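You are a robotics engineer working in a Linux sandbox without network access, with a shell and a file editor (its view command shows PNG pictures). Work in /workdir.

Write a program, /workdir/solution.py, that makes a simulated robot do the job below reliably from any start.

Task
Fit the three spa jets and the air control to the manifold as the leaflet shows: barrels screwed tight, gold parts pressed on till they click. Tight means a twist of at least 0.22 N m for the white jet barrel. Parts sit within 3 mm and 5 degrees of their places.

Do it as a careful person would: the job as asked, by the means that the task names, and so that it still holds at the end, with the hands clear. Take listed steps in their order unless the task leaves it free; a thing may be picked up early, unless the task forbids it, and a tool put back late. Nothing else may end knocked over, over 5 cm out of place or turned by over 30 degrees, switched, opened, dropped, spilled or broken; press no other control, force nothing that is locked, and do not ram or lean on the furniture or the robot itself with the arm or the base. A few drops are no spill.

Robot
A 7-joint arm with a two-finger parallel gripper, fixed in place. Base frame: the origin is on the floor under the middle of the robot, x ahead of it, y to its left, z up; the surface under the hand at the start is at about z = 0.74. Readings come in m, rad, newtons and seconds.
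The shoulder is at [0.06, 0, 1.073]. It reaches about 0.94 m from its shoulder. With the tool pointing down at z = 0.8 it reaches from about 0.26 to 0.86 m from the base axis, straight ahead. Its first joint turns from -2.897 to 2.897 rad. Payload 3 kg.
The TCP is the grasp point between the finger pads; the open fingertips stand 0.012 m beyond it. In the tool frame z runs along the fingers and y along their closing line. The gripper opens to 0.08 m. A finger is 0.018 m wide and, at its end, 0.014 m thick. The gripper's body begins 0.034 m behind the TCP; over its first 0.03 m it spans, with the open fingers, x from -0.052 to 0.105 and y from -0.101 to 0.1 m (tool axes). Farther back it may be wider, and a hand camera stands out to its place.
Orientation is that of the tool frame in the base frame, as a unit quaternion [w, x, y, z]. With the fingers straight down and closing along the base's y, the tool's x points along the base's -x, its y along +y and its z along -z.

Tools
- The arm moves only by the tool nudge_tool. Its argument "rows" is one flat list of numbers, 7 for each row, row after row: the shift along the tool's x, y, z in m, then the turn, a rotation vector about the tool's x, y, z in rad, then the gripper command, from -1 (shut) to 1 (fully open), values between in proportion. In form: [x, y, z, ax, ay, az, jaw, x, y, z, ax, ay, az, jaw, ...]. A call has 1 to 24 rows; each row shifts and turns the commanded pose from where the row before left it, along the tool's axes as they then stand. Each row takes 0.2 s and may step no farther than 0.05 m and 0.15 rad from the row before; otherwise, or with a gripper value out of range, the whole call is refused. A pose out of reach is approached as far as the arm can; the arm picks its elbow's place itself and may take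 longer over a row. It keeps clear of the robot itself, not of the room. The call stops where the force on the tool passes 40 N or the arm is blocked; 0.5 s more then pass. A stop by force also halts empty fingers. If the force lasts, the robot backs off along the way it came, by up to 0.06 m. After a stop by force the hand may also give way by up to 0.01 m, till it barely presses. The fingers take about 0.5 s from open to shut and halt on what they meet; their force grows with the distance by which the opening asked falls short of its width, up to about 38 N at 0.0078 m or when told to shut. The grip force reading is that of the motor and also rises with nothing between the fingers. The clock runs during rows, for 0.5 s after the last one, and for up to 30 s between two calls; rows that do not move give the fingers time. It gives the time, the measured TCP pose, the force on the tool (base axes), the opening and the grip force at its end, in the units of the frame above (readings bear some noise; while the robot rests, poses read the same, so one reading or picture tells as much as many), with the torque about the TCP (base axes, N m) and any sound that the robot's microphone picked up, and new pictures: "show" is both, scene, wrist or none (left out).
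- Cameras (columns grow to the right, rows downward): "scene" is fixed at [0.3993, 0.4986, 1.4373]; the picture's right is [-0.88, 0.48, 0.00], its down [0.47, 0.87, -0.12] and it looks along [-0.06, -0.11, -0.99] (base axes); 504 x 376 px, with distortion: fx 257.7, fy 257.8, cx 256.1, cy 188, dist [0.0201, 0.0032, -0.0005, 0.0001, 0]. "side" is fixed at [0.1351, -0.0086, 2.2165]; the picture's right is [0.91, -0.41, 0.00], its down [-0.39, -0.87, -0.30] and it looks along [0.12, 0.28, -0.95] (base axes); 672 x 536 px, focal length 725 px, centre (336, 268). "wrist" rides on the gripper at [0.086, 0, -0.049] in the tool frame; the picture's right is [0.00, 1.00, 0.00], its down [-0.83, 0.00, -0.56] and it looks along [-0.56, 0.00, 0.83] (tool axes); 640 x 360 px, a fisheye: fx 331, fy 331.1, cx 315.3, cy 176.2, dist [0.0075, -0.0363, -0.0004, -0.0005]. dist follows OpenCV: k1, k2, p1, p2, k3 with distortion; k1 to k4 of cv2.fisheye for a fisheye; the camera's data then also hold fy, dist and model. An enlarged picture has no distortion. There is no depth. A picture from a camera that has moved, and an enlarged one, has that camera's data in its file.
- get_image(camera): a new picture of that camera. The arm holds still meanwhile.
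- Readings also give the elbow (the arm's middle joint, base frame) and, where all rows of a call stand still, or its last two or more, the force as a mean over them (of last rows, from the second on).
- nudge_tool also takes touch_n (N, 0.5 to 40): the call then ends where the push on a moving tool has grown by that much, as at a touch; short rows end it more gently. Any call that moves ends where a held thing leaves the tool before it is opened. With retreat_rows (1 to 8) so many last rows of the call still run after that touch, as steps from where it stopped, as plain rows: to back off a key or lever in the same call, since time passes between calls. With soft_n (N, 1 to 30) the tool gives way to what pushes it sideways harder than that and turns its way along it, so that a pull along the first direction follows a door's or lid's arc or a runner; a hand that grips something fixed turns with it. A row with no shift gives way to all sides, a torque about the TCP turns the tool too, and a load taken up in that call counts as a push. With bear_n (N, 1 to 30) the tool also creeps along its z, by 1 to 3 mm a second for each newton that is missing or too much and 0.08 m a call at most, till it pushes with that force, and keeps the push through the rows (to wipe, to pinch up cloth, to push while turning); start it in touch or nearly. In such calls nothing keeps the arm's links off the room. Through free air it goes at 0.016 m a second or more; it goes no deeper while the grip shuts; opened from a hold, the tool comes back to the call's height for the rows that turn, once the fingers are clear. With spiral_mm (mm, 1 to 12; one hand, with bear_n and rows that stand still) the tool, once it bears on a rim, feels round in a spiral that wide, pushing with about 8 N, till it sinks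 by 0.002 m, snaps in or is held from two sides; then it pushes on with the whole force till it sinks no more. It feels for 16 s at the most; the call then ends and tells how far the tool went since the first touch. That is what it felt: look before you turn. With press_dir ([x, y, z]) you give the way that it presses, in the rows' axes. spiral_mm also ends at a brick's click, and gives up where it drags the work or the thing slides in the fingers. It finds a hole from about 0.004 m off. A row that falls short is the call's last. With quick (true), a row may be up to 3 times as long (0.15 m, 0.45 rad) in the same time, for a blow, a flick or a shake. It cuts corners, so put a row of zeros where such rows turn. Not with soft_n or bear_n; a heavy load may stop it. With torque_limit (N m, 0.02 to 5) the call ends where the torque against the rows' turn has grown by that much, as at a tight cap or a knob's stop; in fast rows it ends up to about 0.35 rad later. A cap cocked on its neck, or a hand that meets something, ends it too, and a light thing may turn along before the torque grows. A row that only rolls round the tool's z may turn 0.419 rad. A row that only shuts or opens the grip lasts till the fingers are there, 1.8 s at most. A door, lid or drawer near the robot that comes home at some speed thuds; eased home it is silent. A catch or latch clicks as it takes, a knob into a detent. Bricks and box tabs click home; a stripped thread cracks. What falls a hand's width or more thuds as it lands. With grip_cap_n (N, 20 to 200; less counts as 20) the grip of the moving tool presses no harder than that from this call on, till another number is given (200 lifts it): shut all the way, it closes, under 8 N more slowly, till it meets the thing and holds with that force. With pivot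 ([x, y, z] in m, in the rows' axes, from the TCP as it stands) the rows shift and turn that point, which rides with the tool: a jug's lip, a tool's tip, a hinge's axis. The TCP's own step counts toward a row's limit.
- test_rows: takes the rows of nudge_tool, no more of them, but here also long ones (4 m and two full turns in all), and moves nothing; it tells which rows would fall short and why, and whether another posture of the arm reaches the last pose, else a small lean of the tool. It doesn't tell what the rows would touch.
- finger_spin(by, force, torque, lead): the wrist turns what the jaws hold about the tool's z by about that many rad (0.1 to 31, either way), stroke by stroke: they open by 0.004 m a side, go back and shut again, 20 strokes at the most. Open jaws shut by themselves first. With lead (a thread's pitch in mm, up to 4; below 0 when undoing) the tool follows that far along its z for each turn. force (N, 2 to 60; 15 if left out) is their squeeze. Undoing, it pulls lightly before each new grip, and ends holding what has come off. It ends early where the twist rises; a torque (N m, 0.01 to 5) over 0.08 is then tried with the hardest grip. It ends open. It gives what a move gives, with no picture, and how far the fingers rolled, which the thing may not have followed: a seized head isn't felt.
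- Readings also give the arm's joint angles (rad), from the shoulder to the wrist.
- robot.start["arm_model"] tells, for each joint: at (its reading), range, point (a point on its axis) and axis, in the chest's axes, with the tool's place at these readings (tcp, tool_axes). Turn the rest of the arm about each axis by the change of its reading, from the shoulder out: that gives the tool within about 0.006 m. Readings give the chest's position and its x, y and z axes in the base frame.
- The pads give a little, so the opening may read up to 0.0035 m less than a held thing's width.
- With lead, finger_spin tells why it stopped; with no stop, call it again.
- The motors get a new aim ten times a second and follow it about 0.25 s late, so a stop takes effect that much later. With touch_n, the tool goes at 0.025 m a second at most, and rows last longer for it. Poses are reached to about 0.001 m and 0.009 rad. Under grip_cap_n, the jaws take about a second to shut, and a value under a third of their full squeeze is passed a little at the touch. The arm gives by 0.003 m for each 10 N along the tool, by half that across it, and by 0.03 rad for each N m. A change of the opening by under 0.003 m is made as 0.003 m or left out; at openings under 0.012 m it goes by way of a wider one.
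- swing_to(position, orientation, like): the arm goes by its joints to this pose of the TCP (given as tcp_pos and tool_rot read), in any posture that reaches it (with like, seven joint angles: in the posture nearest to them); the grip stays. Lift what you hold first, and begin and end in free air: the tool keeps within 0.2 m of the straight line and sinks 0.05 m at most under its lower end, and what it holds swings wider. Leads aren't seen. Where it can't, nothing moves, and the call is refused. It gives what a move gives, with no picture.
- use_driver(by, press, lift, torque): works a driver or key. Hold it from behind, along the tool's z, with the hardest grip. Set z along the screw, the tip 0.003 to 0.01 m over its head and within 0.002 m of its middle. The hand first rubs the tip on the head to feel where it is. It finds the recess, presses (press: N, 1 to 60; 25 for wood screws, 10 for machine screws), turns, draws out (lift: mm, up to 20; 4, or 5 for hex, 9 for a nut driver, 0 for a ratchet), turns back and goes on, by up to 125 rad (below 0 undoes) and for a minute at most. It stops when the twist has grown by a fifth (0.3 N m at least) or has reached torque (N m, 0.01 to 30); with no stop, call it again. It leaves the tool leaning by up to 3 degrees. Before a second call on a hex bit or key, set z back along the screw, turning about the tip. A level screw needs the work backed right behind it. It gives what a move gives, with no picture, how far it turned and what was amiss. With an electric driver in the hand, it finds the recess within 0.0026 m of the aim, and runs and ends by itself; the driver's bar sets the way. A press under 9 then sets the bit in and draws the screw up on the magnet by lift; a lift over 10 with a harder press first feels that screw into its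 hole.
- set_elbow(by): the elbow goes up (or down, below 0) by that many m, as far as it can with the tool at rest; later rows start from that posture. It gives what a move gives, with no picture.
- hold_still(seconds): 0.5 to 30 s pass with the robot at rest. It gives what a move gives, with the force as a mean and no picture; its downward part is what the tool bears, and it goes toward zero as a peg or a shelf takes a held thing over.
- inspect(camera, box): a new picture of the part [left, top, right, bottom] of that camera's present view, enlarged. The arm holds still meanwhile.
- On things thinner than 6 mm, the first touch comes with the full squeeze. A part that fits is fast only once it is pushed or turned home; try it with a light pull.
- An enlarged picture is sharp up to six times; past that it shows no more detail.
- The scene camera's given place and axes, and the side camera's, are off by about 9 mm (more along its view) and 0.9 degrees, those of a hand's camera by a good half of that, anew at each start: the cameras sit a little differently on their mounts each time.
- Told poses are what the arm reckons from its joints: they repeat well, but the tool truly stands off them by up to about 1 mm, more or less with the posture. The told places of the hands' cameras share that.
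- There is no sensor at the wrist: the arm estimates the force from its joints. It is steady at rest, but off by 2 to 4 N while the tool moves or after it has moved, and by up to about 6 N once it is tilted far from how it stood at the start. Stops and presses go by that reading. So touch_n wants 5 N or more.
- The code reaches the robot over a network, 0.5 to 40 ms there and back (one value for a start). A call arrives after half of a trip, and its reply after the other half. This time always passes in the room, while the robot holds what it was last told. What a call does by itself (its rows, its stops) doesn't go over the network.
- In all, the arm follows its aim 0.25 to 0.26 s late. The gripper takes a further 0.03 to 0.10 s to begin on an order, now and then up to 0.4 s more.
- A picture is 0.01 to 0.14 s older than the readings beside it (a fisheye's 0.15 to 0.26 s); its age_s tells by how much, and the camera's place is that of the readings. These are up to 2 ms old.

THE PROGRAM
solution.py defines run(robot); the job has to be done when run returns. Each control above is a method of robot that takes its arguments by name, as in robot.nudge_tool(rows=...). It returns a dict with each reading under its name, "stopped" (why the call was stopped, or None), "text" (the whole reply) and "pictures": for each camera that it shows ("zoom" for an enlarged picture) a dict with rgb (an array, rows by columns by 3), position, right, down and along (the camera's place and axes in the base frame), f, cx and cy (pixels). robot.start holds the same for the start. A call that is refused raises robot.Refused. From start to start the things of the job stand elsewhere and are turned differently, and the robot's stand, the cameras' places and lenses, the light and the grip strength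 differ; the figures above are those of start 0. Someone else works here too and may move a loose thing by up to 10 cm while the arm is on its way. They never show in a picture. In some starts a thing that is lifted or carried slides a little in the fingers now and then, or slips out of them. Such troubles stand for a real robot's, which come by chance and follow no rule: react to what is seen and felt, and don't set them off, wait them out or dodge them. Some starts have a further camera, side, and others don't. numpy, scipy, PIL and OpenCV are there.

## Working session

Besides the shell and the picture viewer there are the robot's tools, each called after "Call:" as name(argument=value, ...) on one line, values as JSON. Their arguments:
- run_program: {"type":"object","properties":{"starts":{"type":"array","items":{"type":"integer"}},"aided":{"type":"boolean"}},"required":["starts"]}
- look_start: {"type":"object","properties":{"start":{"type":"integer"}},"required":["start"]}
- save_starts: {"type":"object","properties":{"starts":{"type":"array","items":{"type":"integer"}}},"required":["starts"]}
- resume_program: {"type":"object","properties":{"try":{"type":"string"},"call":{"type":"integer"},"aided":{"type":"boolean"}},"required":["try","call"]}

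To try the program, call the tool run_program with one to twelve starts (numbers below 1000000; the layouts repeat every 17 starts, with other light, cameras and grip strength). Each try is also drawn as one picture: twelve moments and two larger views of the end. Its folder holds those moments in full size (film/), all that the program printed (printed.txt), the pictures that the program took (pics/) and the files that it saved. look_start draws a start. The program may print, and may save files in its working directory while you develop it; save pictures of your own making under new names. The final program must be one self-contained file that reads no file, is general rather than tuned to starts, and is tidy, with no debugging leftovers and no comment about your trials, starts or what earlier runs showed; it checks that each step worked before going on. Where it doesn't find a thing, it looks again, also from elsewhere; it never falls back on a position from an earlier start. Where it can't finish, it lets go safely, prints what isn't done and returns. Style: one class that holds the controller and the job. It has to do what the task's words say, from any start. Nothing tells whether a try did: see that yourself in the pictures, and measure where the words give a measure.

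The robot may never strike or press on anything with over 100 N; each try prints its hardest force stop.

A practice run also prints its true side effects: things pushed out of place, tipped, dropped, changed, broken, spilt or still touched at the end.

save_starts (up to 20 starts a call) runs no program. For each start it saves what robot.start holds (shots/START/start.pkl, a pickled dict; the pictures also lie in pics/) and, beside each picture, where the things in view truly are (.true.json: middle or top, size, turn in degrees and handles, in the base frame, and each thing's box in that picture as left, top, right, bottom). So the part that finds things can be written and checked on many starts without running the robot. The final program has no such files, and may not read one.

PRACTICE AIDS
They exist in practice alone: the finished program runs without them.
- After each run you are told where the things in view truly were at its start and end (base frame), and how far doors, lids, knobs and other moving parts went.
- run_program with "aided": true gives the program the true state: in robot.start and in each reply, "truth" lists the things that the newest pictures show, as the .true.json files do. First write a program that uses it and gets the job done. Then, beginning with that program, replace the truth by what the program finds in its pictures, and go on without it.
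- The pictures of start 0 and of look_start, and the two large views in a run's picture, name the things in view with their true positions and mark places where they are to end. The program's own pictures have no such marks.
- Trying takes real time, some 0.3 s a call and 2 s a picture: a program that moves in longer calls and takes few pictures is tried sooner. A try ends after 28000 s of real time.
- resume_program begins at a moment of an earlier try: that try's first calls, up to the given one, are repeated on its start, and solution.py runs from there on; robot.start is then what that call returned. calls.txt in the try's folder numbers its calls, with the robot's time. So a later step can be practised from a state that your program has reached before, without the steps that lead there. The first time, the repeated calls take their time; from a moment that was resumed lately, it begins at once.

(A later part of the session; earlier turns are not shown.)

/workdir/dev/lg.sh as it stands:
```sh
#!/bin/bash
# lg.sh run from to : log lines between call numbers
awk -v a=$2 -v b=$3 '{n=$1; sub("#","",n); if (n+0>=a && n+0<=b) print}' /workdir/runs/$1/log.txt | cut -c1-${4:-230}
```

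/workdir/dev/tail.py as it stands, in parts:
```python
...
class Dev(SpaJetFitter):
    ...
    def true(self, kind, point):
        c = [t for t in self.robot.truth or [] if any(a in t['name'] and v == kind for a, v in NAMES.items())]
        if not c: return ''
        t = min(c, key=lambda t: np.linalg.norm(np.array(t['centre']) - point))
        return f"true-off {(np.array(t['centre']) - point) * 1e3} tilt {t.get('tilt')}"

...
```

```bash
cd /workdir; f(){ dev/lg.sh 046_start$1 $2 $3 400 | grep -v "^   #\|things -" | sed 's/ t=[0-9]*//; s/true-off/T/; s/  */ /g' | cut -c1-${4:-125}; }; echo "--29 gasket"; f 29 116 200 | head -30;  echo "--29 spout"; f 29 2617 2680 | head -24; echo "--19 gasket"; f 19 186 200; echo "--23 gasket"; f 23 220 290 | head -30
```

```text
--29 gasket
#116 DROP gasket 5/19 along 256 ahead 8 foot over table 43
#117 SETBACK the gasket slipped out of the fingers
#117 ===== gasket 2
#119 overview [279.9 632.3 740.4]
#121 stack [405. 507.1 802.4]
#125 loose gasket s=0.34 d [ 1.1 -0.8 1.2] ax [ 178.3 -177.4] T [ 114.8 -114.3 -20.7] tilt 0
#125 loose gasket s=0.57 d [ 5.6 -13.2 38. ] ax [135.8 -45.1] T [ 110.4 -101.8 -57.6] tilt 0
#125 overview [364.8 717.1 740.4]
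#127 overview [180.9 533.3 740.4]
#129 under [393. 462.6 740.4]
#131 under [449.6 519.1 740.4]
#134 stack [463. 449.2 802.4]
#138 loose gasket s=0.33 d [ 1. -1.2 -2.8] ax [4.1 6.3] T [ 57. -56. -16.8] tilt 0
#138 loose gasket s=0.40 d [ 0.9 -1.2 -4.6] ax [ 10.5 -67.6] T [ 57.1 -56. -14.9] tilt 0
#138 overview [463.7 448.4 740.4]
#140 overview [548.6 533.2 740.4]
#142 overview [364.7 349.4 740.4]
#144 under [463.7 391.8 740.4]
#146 under [520.3 448.4 740.4]
#148 stack [521. 391. 802.4]
#152 loose gasket s=0.26 d [ 14.3 -16.8 -1.2] ax [ 90.2 -75. ] T [-14.3 17.7 -18.3] tilt 0
#152 loose gasket s=0.39 d [ 0. -0.1 -15.6] ax [ 172.3 -179.2] T [-0.1 1. -3.9] tilt 0
#152 overview [ 96.1 816.2 740.4]
#154 up barrel s=0.53 d [-4.3 6.3 0. ] ax [-0. 0.] T [-25.2 160.9 -0.3] tilt 0
#154 overview [181. 901. 740.4]
#158 up gasket s=0.38 d [-3.6 0.8 -0. ] ax [-0. 0.] T [ 0.3 -0.1 10.6] tilt 29
#158 overview [261.4 608.3 742.4]
#160 REJECTED gasket True [261.4 608.3 742.4] T [-3.4 0.7 10.6] tilt 29
#160 overview [279.9 632.3 740.4]
#162 overview [180.9 533.3 740.4]
--29 spout
#2617 port spout s=0.95 d [-0. 0.2 0.5] ax [ 0. -0.1] T [-1. 0.6 -1.5] tilt 0
#2617 OK spout 2
#2617 ===== spout 3
#2622 loose spout s=0.85 d [-0.6 -1.5 -3.3] ax [108.5 126.9] T [ 0.3 0.5 -1.7] tilt 109
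#2625 up spout s=0.91 d [-0. 0.5 0. ] ax [-32.6 43.4] T [ 0.3 0.1 -1.7] tilt 109
#2625 take spout [522.2 180.4 758.9] s=0.85 square yaw -0.93 pitch -0.00 room 3
#2628 held [-13.4 0. -1.1] w=26.1
#2630 hand spout s=0.90 d [ 0.1 0. -0.4] ax [-0.3 0.1] T [-1.3 1.3 -0.4] tilt 60
#2634 set down [522.5 180.4 757.2] tilt 60 pitch 0.88
#2639 loose spout s=0.64 d [ 0.6 -1.2 -4.6] ax [108.7 122.6] T [ 0. 0.1 -0.4] tilt 109
#2639 loose spout s=0.63 d [ 0.4 -1.1 -3.9] ax [104. 119.9] T [ 0.2 0.1 -1.1] tilt 109
#2641 up spout s=0.68 d [ 0.6 -0.6 0. ] ax [-29.3 45.7] T [-0.6 0.7 -0.4] tilt 109
#2641 take spout [523. 179.2 758. ] s=0.64 square yaw -1.00 pitch 0.10 room 7
#2644 held [-13.1 0. -2. ] w=26.4
#2646 hand spout s=0.81 d [-0.1 -0.5 -1.4] ax [-0.8 -0.9] T [-0.7 2. -0.6] tilt 66
#2650 set down [521.6 180.4 756.2] tilt 66 pitch 0.87
#2655 loose spout s=0.90 d [ 0. -1.4 -3.6] ax [108.3 124.9] T [ 0. 0.1 -1.4] tilt 109
#2657 up spout s=0.83 d [ 0.3 -0.3 0. ] ax [-31.1 44.6] T [-0.2 0.4 -1.4] tilt 109
#2657 take spout [522.1 180.9 758.9] s=0.90 square yaw -0.96 pitch 0.10 room 9
#2660 held [-12.6 0. -2.3] w=26.1
#2662 hand spout s=0.91 d [-0.3 0. -0.2] ax [-0.5 0.1] T [-1.3 1.1 -1.5] tilt 67
#2666 set down [522. 180. 756.1] tilt 67 pitch 0.85
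#2671 loose spout s=0.70 d [-0.4 -1.2 -3.4] ax [108.4 124.1] T [-0.6 0.7 -1.6] tilt 109
#2673 up spout s=0.80 d [-0.2 -0.3 0. ] ax [-30.5 45. ] T [-0.4 1. -1.6] tilt 109
--19 gasket
#186 DROP gasket 9/15 along 176 ahead -31 foot over table 86
#187 SETBACK the gasket slipped out of the fingers
#187 ===== gasket 3
#194 loose gasket s=0.95 d [ 0.1 -0.7 8.7] ax [170.7 129.8] T [-0.3 0.6 -1.3] tilt 9
#194 MAKE ROOM
#194 SETBACK the fingers have no room round the gasket
#194 ===== gasket 3
#199 loose gasket s=0.94 d [-0. -0.2 -0.1] ax [170.8 129. ] T [-0.3 0.8 -1.2] tilt 9
#199 MAKE ROOM
#199 SETBACK the fingers have no room round the gasket
#199 ===== gasket 3
--23 gasket
#220 DROP gasket 15/19 along 62 ahead -16 foot over table 103
#221 SETBACK the gasket slipped out of the fingers
#221 ===== gasket 2
#223 port gasket s=0.30 d [ 0.9 0.2 17.3] ax [-0. -0.3] T [ 0.6 70.7 -3.9] tilt 39
#225 stack [644.6 90.1 802.7]
#229 loose gasket s=0.30 d [-0.2 -1.2 1.3] ax [179.1 132.6] T [ 1.7 72. -7. ] tilt 39
#229 loose gasket s=0.38 d [-0.3 -1.3 -3.7] ax [ 10.9 -122. ] T [ 1.7 72.2 -2.1] tilt 39
#229 overview [644.3 89.3 740.7]
#231 under [684.4 149.2 740.7]
#233 stack [644.4 172.2 802.7]
#237 loose gasket s=0.00 d [ 0.8 -10.8 -9.7] ax [178. -80.3] T [ 0.8 -0.5 4. ] tilt 39
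#237 loose gasket s=0.84 d [ 1. -12. -5.] ax [142.1 95.6] T [ 0.6 0.7 -0.7] tilt 39
#237 under [684.3 49.2 740.7]
#239 under [604.4 149.4 740.7]
#241 under [604.3 49.4 740.7]
#243 stack [644.1 8.4 802.7]
#247 loose gasket s=0.00 d [ -0.8 -0.3 -18.5] ax [ 179.2 -139.4] T [ 0.7 0.9 -1.2] tilt 0
#247 loose gasket s=0.44 d [ -0.2 0.2 -16.4] ax [172.5 70.7] T [ 0. 0.4 -3.3] tilt 0
#247 overview [764.3 89.1 740.7]
#249 overview [504.3 89.5 740.7]
#251 under [684.1 -50.8 740.7]
#253 under [604.1 -50.6 740.7]
#255 stack [644. -73.5 802.7]
#259 loose gasket s=0.43 d [-0.3 -0.1 -1.2] ax [177.8 91.8] T [ 0.3 82.6 -18.5] tilt 0
#259 loose gasket s=0.34 d [-0.3 -0.9 -4.1] ax [ 11. -115.] T [ 0.3 83.4 -15.7] tilt 0
#259 overview [644.8 349.3 740.7]
#266 loose gasket s=0.33 d [-0.7 4.2 -4.2] ax [ 2.8 74. ] T [ 1.3 -3.5 3.4] tilt 39
#266 loose gasket s=0.48 d [-0.2 -0.9 2.2] ax [149. 90.7] T [ 0.8 1.6 -3. ] tilt 39
#266 REJECTED gasket True [645.4 160.3 818.7] T [ 0.6 0.7 -0.7] tilt 39
#266 overview [764.8 349.1 740.7]
```

```bash
cd /workdir; ls runs/046_start29/pics | sed -n '1,3p;60,66p'; ls runs/046_start29/pics | wc -l; du -sh runs; df -h . | tail -1; cat dev/mont.py; for d in runs/0{2[5-9],3[0-3],36}_start*; do grep -h "slipped out\|had shifted" $d/log.txt 2>/dev/null | grep -v DROP | awk -v d=$d 'BEGIN{ORS=" "} NR==1{print substr(d,6)":"} {print $1,$5,$6} END{if(NR)printf "\n"}'; grep -q DROP $d/log.txt 2>/dev/null && echo "   ^ dropper"; done | cut -c1-150
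```

```text
000_scene.json
000_scene.png
000_side.json
099_zoom.png
1000_zoom.json
1000_zoom.png
1002_zoom.json
1002_zoom.png
1004_zoom.json
1004_zoom.png
3274
5.9G	runs
/dev/vda        252G  7.4G   74G  10% /
import sys
from PIL import Image, ImageDraw
out=sys.argv[1]; cols=int(sys.argv[2]); sz=int(sys.argv[3]); fs=sys.argv[4:]
ims=[Image.open(f).convert('RGB') for f in fs]
h=max(int(sz*im.height/im.width) for im in ims)
M=Image.new('RGB',(sz*cols,h*((len(ims)+cols-1)//cols)))
for j,im in enumerate(ims):
    im=im.resize((sz,int(sz*im.height/im.width)),Image.LANCZOS)
    ImageDraw.Draw(im).text((3,3),fs[j].split('/')[-1],fill=(255,255,0))
    M.paste(im,((j%cols)*sz,(j//cols)*h))
M.save(out)
025_start12: #89 gasket slipped 
025_start2: #296 ring had 
027_start10: #45 gasket slipped #697 gasket slipped 
   ^ dropper
027_start8: #46 gasket slipped #67 gasket had #116 gasket slipped #169 gasket slipped 
   ^ dropper
027_start9: #45 gasket slipped #90 gasket had #124 gasket slipped #283 gasket slipped #431 spool slipped #479 cap slipped 
   ^ dropper
033_start0: #65 gasket slipped #150 gasket slipped 
033_start1: #112 gasket had 
033_start10: #63 gasket had 
033_start13: #276 spout slipped 
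033_start14: #266 spout slipped 
033_start15: #82 gasket had 
033_start7: #342 spool slipped #397 spool had 
033_start8: #52 gasket had 
033_start9: #189 barrel slipped #347 ring had 
```

```bash
cd /workdir; python3 dev/mont.py /tmp/m.png 4 400 runs/046_start29/pics/{118,158,160}_zoom.png runs/046_start19/pics/{191,194}_zoom.png runs/046_start23/pics/{225,236,237}_zoom.png 2>&1 | tail -1; ls runs/046_start19/pics | grep "^19" | tr '\n' ' '
```

```text
FileNotFoundError: [Errno 2] No such file or directory: 'runs/046_start29/pics/118_zoom.png'
1901_zoom.json 1901_zoom.png 1903_zoom.json 1903_zoom.png 1905_zoom.json 1905_zoom.png 190_zoom.json 190_zoom.png 1913_zoom.json 1913_zoom.png 1915_zoom.json 1915_zoom.png 1916_zoom.json 1916_zoom.png 1918_zoom.json 1918_zoom.png 1920_zoom.json 1920_zoom.png 1925_zoom.json 1925_zoom.png 192_zoom.json 192_zoom.png 
```

```bash
cd /workdir; python3 dev/mont.py /tmp/m.png 4 400 runs/046_start29/pics/{117,156,158}_zoom.png runs/046_start19/pics/{190,192}_zoom.png runs/046_start23/pics/{223,234,235}_zoom.png 2>&1 | tail -1; for r in 29 19 23; do ls runs/046_start$r/pics | grep "^\(11[5-9]\|15[5-9]\|19[0-3]\|22[2-5]\|23[3-6]\)_zoom.png" | tr '\n' ' '; echo; done
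```

```text
FileNotFoundError: [Errno 2] No such file or directory: 'runs/046_start29/pics/117_zoom.png'
116_zoom.png 155_zoom.png 157_zoom.png 190_zoom.png 193_zoom.png 223_zoom.png 225_zoom.png 234_zoom.png 
117_zoom.png 118_zoom.png 156_zoom.png 190_zoom.png 192_zoom.png 222_zoom.png 224_zoom.png 233_zoom.png 234_zoom.png 236_zoom.png 
116_zoom.png 117_zoom.png 119_zoom.png 156_zoom.png 157_zoom.png 159_zoom.png 191_zoom.png 193_zoom.png 223_zoom.png 225_zoom.png 233_zoom.png 
```

```bash
cd /workdir; python3 dev/mont.py /tmp/m.png 4 400 runs/046_start29/pics/{116,155,157}_zoom.png runs/046_start19/d194_loose{,1}_gasket.jpg runs/046_start23/pics/223_zoom.png runs/046_start23/d237_loose{,1}_gasket.jpg 2>&1 | tail -1; sed -n '112,120p' runs/046_start29/calls.txt
```

```text
112 213.9 s nudge_tool
113 215.0 s nudge_tool
114 216.4 s nudge_tool
115 218.4 s nudge_tool
116 220.0 s hold_still
117 220.9 s nudge_tool
118 223.1 s nudge_tool
119 223.1 s inspect
120 226.2 s nudge_tool
```

View /tmp/m.png

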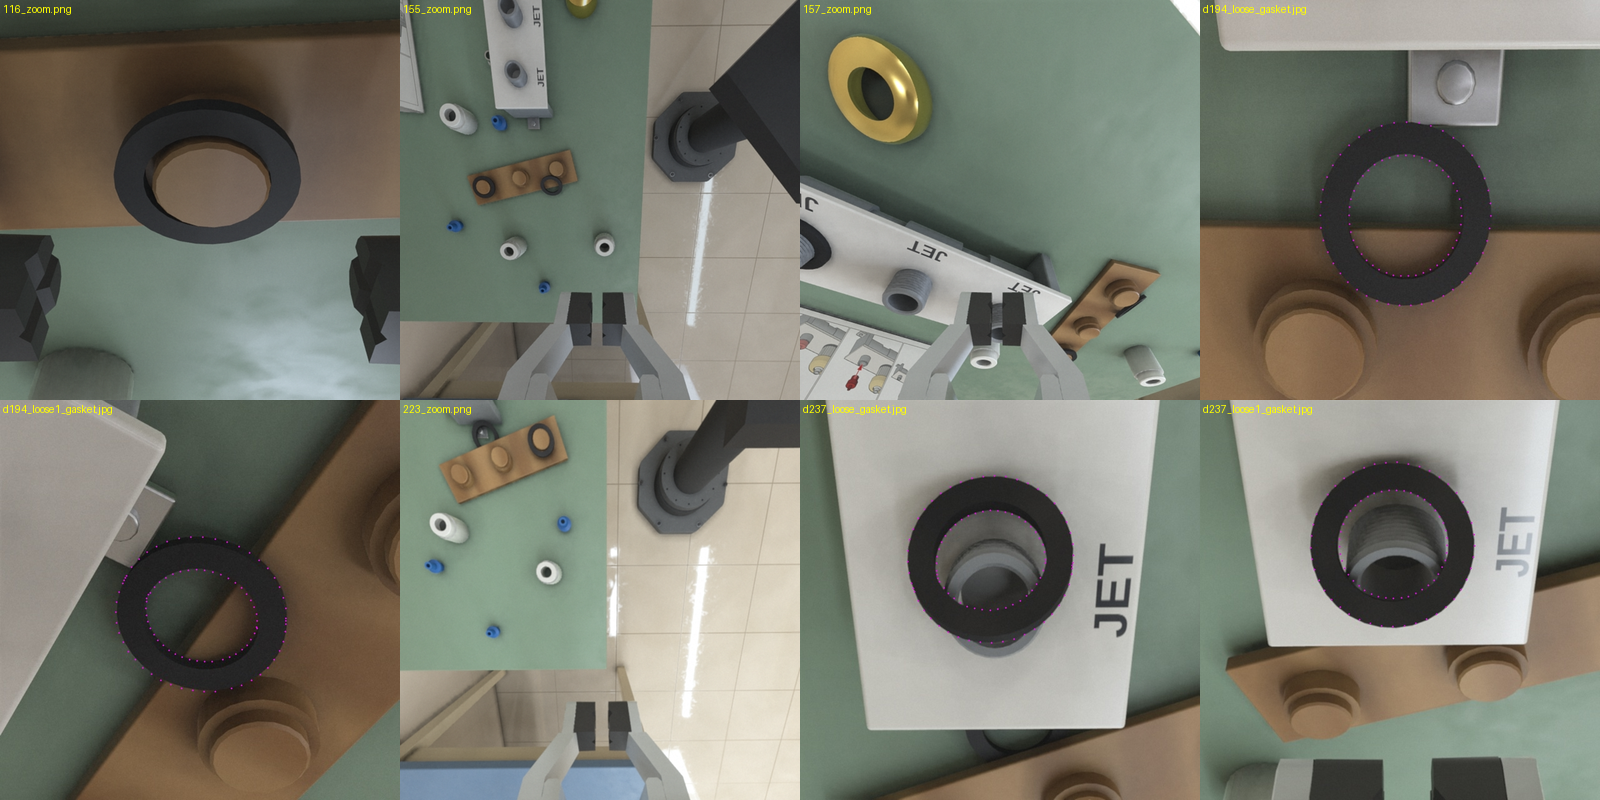

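```bash
cd /workdir; f(){ dev/lg.sh 046_start$1 $2 $3 400 | grep -v "things -\|overview\| under \| stack \|=====" | sed 's/ t=[0-9]*//; s/true-off/T/; s/  */ /g; s/nudge_tool//; s/ gasket//' | cut -c1-${4:-118}; }; f 23 45 130 | grep "take\|SETB\|loose\|held\|set down\|#.* {"; echo ...; f 23 290 742 | grep -B1 -A3 "take\|no longer" | grep -v "^--" | head -75
```

```text
#46 SETBACK the slipped out of the fingers
#52 loose s=0.33 d [ 0.1 -1.3 1.1] ax [178. 129.4] T [-16.4 74. -74.8] tilt 2
#52 loose s=0.40 d [-0.1 -1.3 -4.7] ax [ 9.9 -84.9] T [-16.2 74. -69.1] tilt 2
#63 loose s=0.96 d [-0.2 1.4 8.9] ax [ 2.4 -87.9] T [ 0.5 1.5 -1.6] tilt 2
#65 take [627.7 244.3 750.4] s=0.96 square yaw 1.75 pitch 0.38 room -2
 #66  {'touch_n': 12} ['stopped in row 2: TOUCH'] F [-0.1, -0.3, -1.3] z 762.7
#67 SETBACK the fingers met something on their way to the
#72 loose s=0.91 d [-0.1 -1. -0.9] ax [178.3 110.2] T [ 0.5 1.7 -1.5] tilt 2
#74 take [627.5 244.7 749.8] s=0.91 anyhow yaw 1.74 pitch 0.60 room -1
 #75  {'touch_n': 12} ['stopped in row 2: TOUCH'] F [-0.9, -0.2, 0.1] z 763.4
#78 SETBACK the fingers missed the
#83 loose s=0.89 d [-0.2 0.1 2.1] ax [ 0.2 58.5] T [-0.1 1.5 -2.7] tilt 0
#85 take [677.3 298.9 759.7] s=0.89 square yaw 1.74 pitch 0.00 room 9
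 #91  {'touch_n': 8} ['stopped in row 7: TOUCH'] F [-2.0, 0.5, -0.7] z 775.1
#93 SETBACK the clung to its peg
#98 loose s=0.66 d [ 0.1 -0.4 5.2] ax [ 1.8 101.4] T [ 0.3 1.3 -2.8] tilt 5
#98 loose s=0.60 d [ 0. -0.1 6.2] ax [ 11.1 103.7] T [ 0.4 1. -3.8] tilt 5
#100 take [675.8 299. 765.3] s=0.66 square yaw 1.74 pitch 0.00 room 11
#105 held [ 0.4 -0. 7.9] w=20.2
#109 set down [614.9 409.4 747. ] tilt 0 pitch 0.00
#114 loose s=0.97 d [-0.2 0.4 0.9] ax [179.2 102.8] T [-0.2 1.3 -1.6] tilt 0
#116 take [614.7 410.6 742. ] s=0.97 wall yaw 1.92 pitch 0.00 room 13
#119 held [ 0.2 17.8 11.5] w=8.5
...
#331 up s=0.36 d [-1.9 4.8 -0. ] ax [ 5.7 -29. ] T [ 3. -3.3 -3.7] tilt 39
#331 SETBACK the is no longer where it was
#336 loose s=0.00 d [ 1.9 3.2 -16.7] ax [175.1 68.6] T [-0.7 -1.8 13.1] tilt 39
#336 loose s=0.50 d [ 0.6 -0.2 -0.8] ax [148.8 90.1] T [ 0.6 1.6 -2.9] tilt 39
#336 REJECTED True [644.8 159.6 821.7] T [ 1.2 1.4 -3.7] tilt 39
#423 up s=0.37 d [-1.2 4.6 -0. ] ax [ 6. -29.1] T [ 2.2 -2.8 -3. ] tilt 39
#423 SETBACK the is no longer where it was
#428 loose s=0.34 d [ -0.5 4.9 -13.4] ax [177.1 -71.2] T [ 1.5 -3.2 10.4] tilt 39
#428 loose s=0.50 d [0.4 0.1 0. ] ax [148.9 90.4] T [ 0.6 1.7 -3. ] tilt 39
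#428 REJECTED True [645. 159.2 821. ] T [ 1. 1.8 -3. ] tilt 39
#500 up s=0.34 d [-3.1 4.5 -0. ] ax [ 0.2 -29.6] T [ 4. -3.3 -3.6] tilt 39
#500 SETBACK the is no longer where it was
#505 loose s=0.29 d [ 1.6 5.9 -6.8] ax [177.2 52.8] T [-0.6 -4.6 3.2] tilt 39
#505 loose s=0.51 d [ 0.3 -0.2 -0.7] ax [149.1 90.8] T [ 0.6 1.5 -2.9] tilt 39
#507 up s=0.41 d [-4.6 4.5 -0. ] ax [ 0.4 -29.4] T [ 5.2 -3. -2.9] tilt 39
#507 SETBACK the is no longer where it was
#512 loose s=0.00 d [-0.7 4.3 -5.2] ax [ 1.7 -147.9] T [ 1.3 -2.9 2.4] tilt 39
#512 loose s=0.49 d [0. 0. 0.2] ax [148.9 90.2] T [ 0.6 1.4 -3.1] tilt 39
#512 REJECTED True [645.4 159.5 820.9] T [ 0.6 1.5 -2.9] tilt 39
#555 up s=0.54 d [0.3 0.1 0. ] ax [-2.5 9.3] T [ 0.8 0.2 -1.8] tilt 11
#555 take [635.3 236.2 746.7] s=0.74 square yaw 1.84 pitch 0.50 room -1
 #556  {'touch_n': 12} ['stopped in row 2: TOUCH'] F [-0.4, 1.1, 0.7] z 767.5
#557 SETBACK the fingers met something on their way to the
#562 loose s=0.77 d [-0.9 0.9 5.4] ax [171.5 -77.1] T [ 0.6 0.1 -2.1] tilt 11
#564 up s=0.73 d [-0. -0.4 0. ] ax [-1.9 8.2] T [ 0.6 0.5 -2.1] tilt 11
#564 take [635.4 236.2 746. ] s=0.77 anyhow yaw 1.91 pitch 0.80 room 3
 #565  {'touch_n': 12} ['stopped in row 3: TOUCH'] F [-0.5, -0.5, -0.2] z 766.5
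#566 SETBACK the fingers met something on their way to the
#571 loose s=0.35 d [ 3. 5.7 30.1] ax [ 90.9 -61. ] T [ -2.3 -5.2 -32.1] tilt 11
#612 up s=0.83 d [-0.1 -0.1 0. ] ax [ 4.1 -35.1] T [ 0.8 0.5 -0.5] tilt 39
#612 take [645.5 161.9 817.5] s=0.91 wall yaw 3.31 pitch 0.00 room 12
#617 SETBACK the fingers missed the
#622 loose s=0.00 d [-1. 2.9 -9. ] ax [179. 57.6] T [ 2.4 -1.6 8. ] tilt 39
#622 loose s=0.61 d [ 0.7 -0.3 -1.1] ax [ 40.5 -77.8] T [0.6 1.6 0. ] tilt 39
#624 up s=0.61 d [-0.5 -0.1 0. ] ax [ 7.8 -36.4] T [1.2 1.7 0. ] tilt 39
#624 take [647. 162.5 818.3] s=0.61 wall yaw 3.31 pitch 0.00 room 13
 #628  {'touch_n': 14} ['stopped in row 3: the held thing left the tool'] F [0.8, 0.8, -2.2] z 847.8
#629 SETBACK the slipped out of the fingers
#632 port s=0.37 d [ 0.6 -6.8 9.7] ax [ 2.5 -1.3] T [ 1.1 -6.5 2.6] tilt 37
#650 up s=0.91 d [-0. 0.1 0. ] ax [ 5.1 -33.8] T [ 0.3 0.6 -1.5] tilt 37
#650 take [645.7 159.6 817.1] s=0.91 wall yaw 3.31 pitch 0.00 room 11
 #654  {'touch_n': 14} ['stopped in row 4: the held thing left the tool'] F [1.3, 1.7, -1.8] z 849.8
#655 SETBACK the slipped out of the fingers
#658 port s=0.41 d [ 0.8 -6.5 10.6] ax [2.6 2. ] T [ 3.8 -7.8 1.7] tilt 37
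#671 up s=0.87 d [-0.2 0.1 0. ] ax [ 10.4 -32.2] T [ 0.6 0.2 -1.2] tilt 37
#671 take [648.4 159. 817.1] s=0.91 wall yaw 3.32 pitch 0.00 room 10
#676 SETBACK the fingers missed the
#681 loose s=0.30 d [-1.3 6.3 5.8] ax [ 175.6 -122.8] T [ 1.5 -5.2 -7.5] tilt 37
#681 loose s=0.90 d [-0.9 0. -0.5] ax [143.7 106. ] T [ 1.1 1.1 -1.2] tilt 37
#683 up s=0.90 d [-0.1 -0. 0. ] ax [ 9.4 -32.6] T [ 1.2 1.1 -1.2] tilt 37
#683 take [647.8 159.2 817. ] s=0.90 wall yaw 3.49 pitch 0.00 room 10
#688 SETBACK the fingers missed the
#693 loose s=0.27 d [0.6 7.1 9. ] ax [177.9 -75.8] T [ 0.2 -6.2 -10.7] tilt 37
#693 loose s=0.92 d [ 0.1 0.3 -0.5] ax [143.4 107.7] T [ 0.8 0.6 -1.2] tilt 37
#695 up s=0.87 d [-0.2 -0. 0. ] ax [ 10.4 -32.5] T [ 1. 0.7 -1.2] tilt 37
#695 take [648.1 159.7 817.2] s=0.92 wall yaw 3.49 pitch 0.00 room 10
 #699  {'touch_n': 14} ['stopped in row 4: the held thing left the tool'] F [0.7, 0.5, -1.4] z 852.1
#700 SETBACK the slipped out of the fingers
#703 port s=0.40 d [ 0.1 -6.4 12.4] ax [0.5 0. ] T [ 7.5 -0.8 1. ] tilt 38
#716 up s=0.40 d [0.3 3.6 0. ] ax [ 20.4 -20.7] T [ 0.3 -1.5 -2.3] tilt 38
#716 take [650.7 167. 818.1] s=0.63 wall yaw 3.66 pitch 0.00 room 10
 #720  {'touch_n': 14} ['stopped in row 4: the held thing left the tool'] F [2.1, 0.4, -1.2] z 851.5
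#721 SETBACK the slipped out of the fingers
#724 port s=0.39 d [-0.1 -0.4 -1.8] ax [-1.5 0.7] T [ 1.7 -1.9 15.1] tilt 38
#737 up s=0.76 d [0.2 0. 0. ] ax [ 10.1 -34.1] T [ 0.3 0.9 -1.3] tilt 38
#737 take [645.5 170.4 817.9] s=0.90 wall yaw 3.49 pitch 0.00 room 15
 #741  {'touch_n': 14} ['stopped in row 3: the held thing left the tool'] F [0.4, 0.3, -1.1] z 847.9
#742 SETBACK the slipped out of the fingers
#742 FAILED 3 the gasket couldn't be fitted
```

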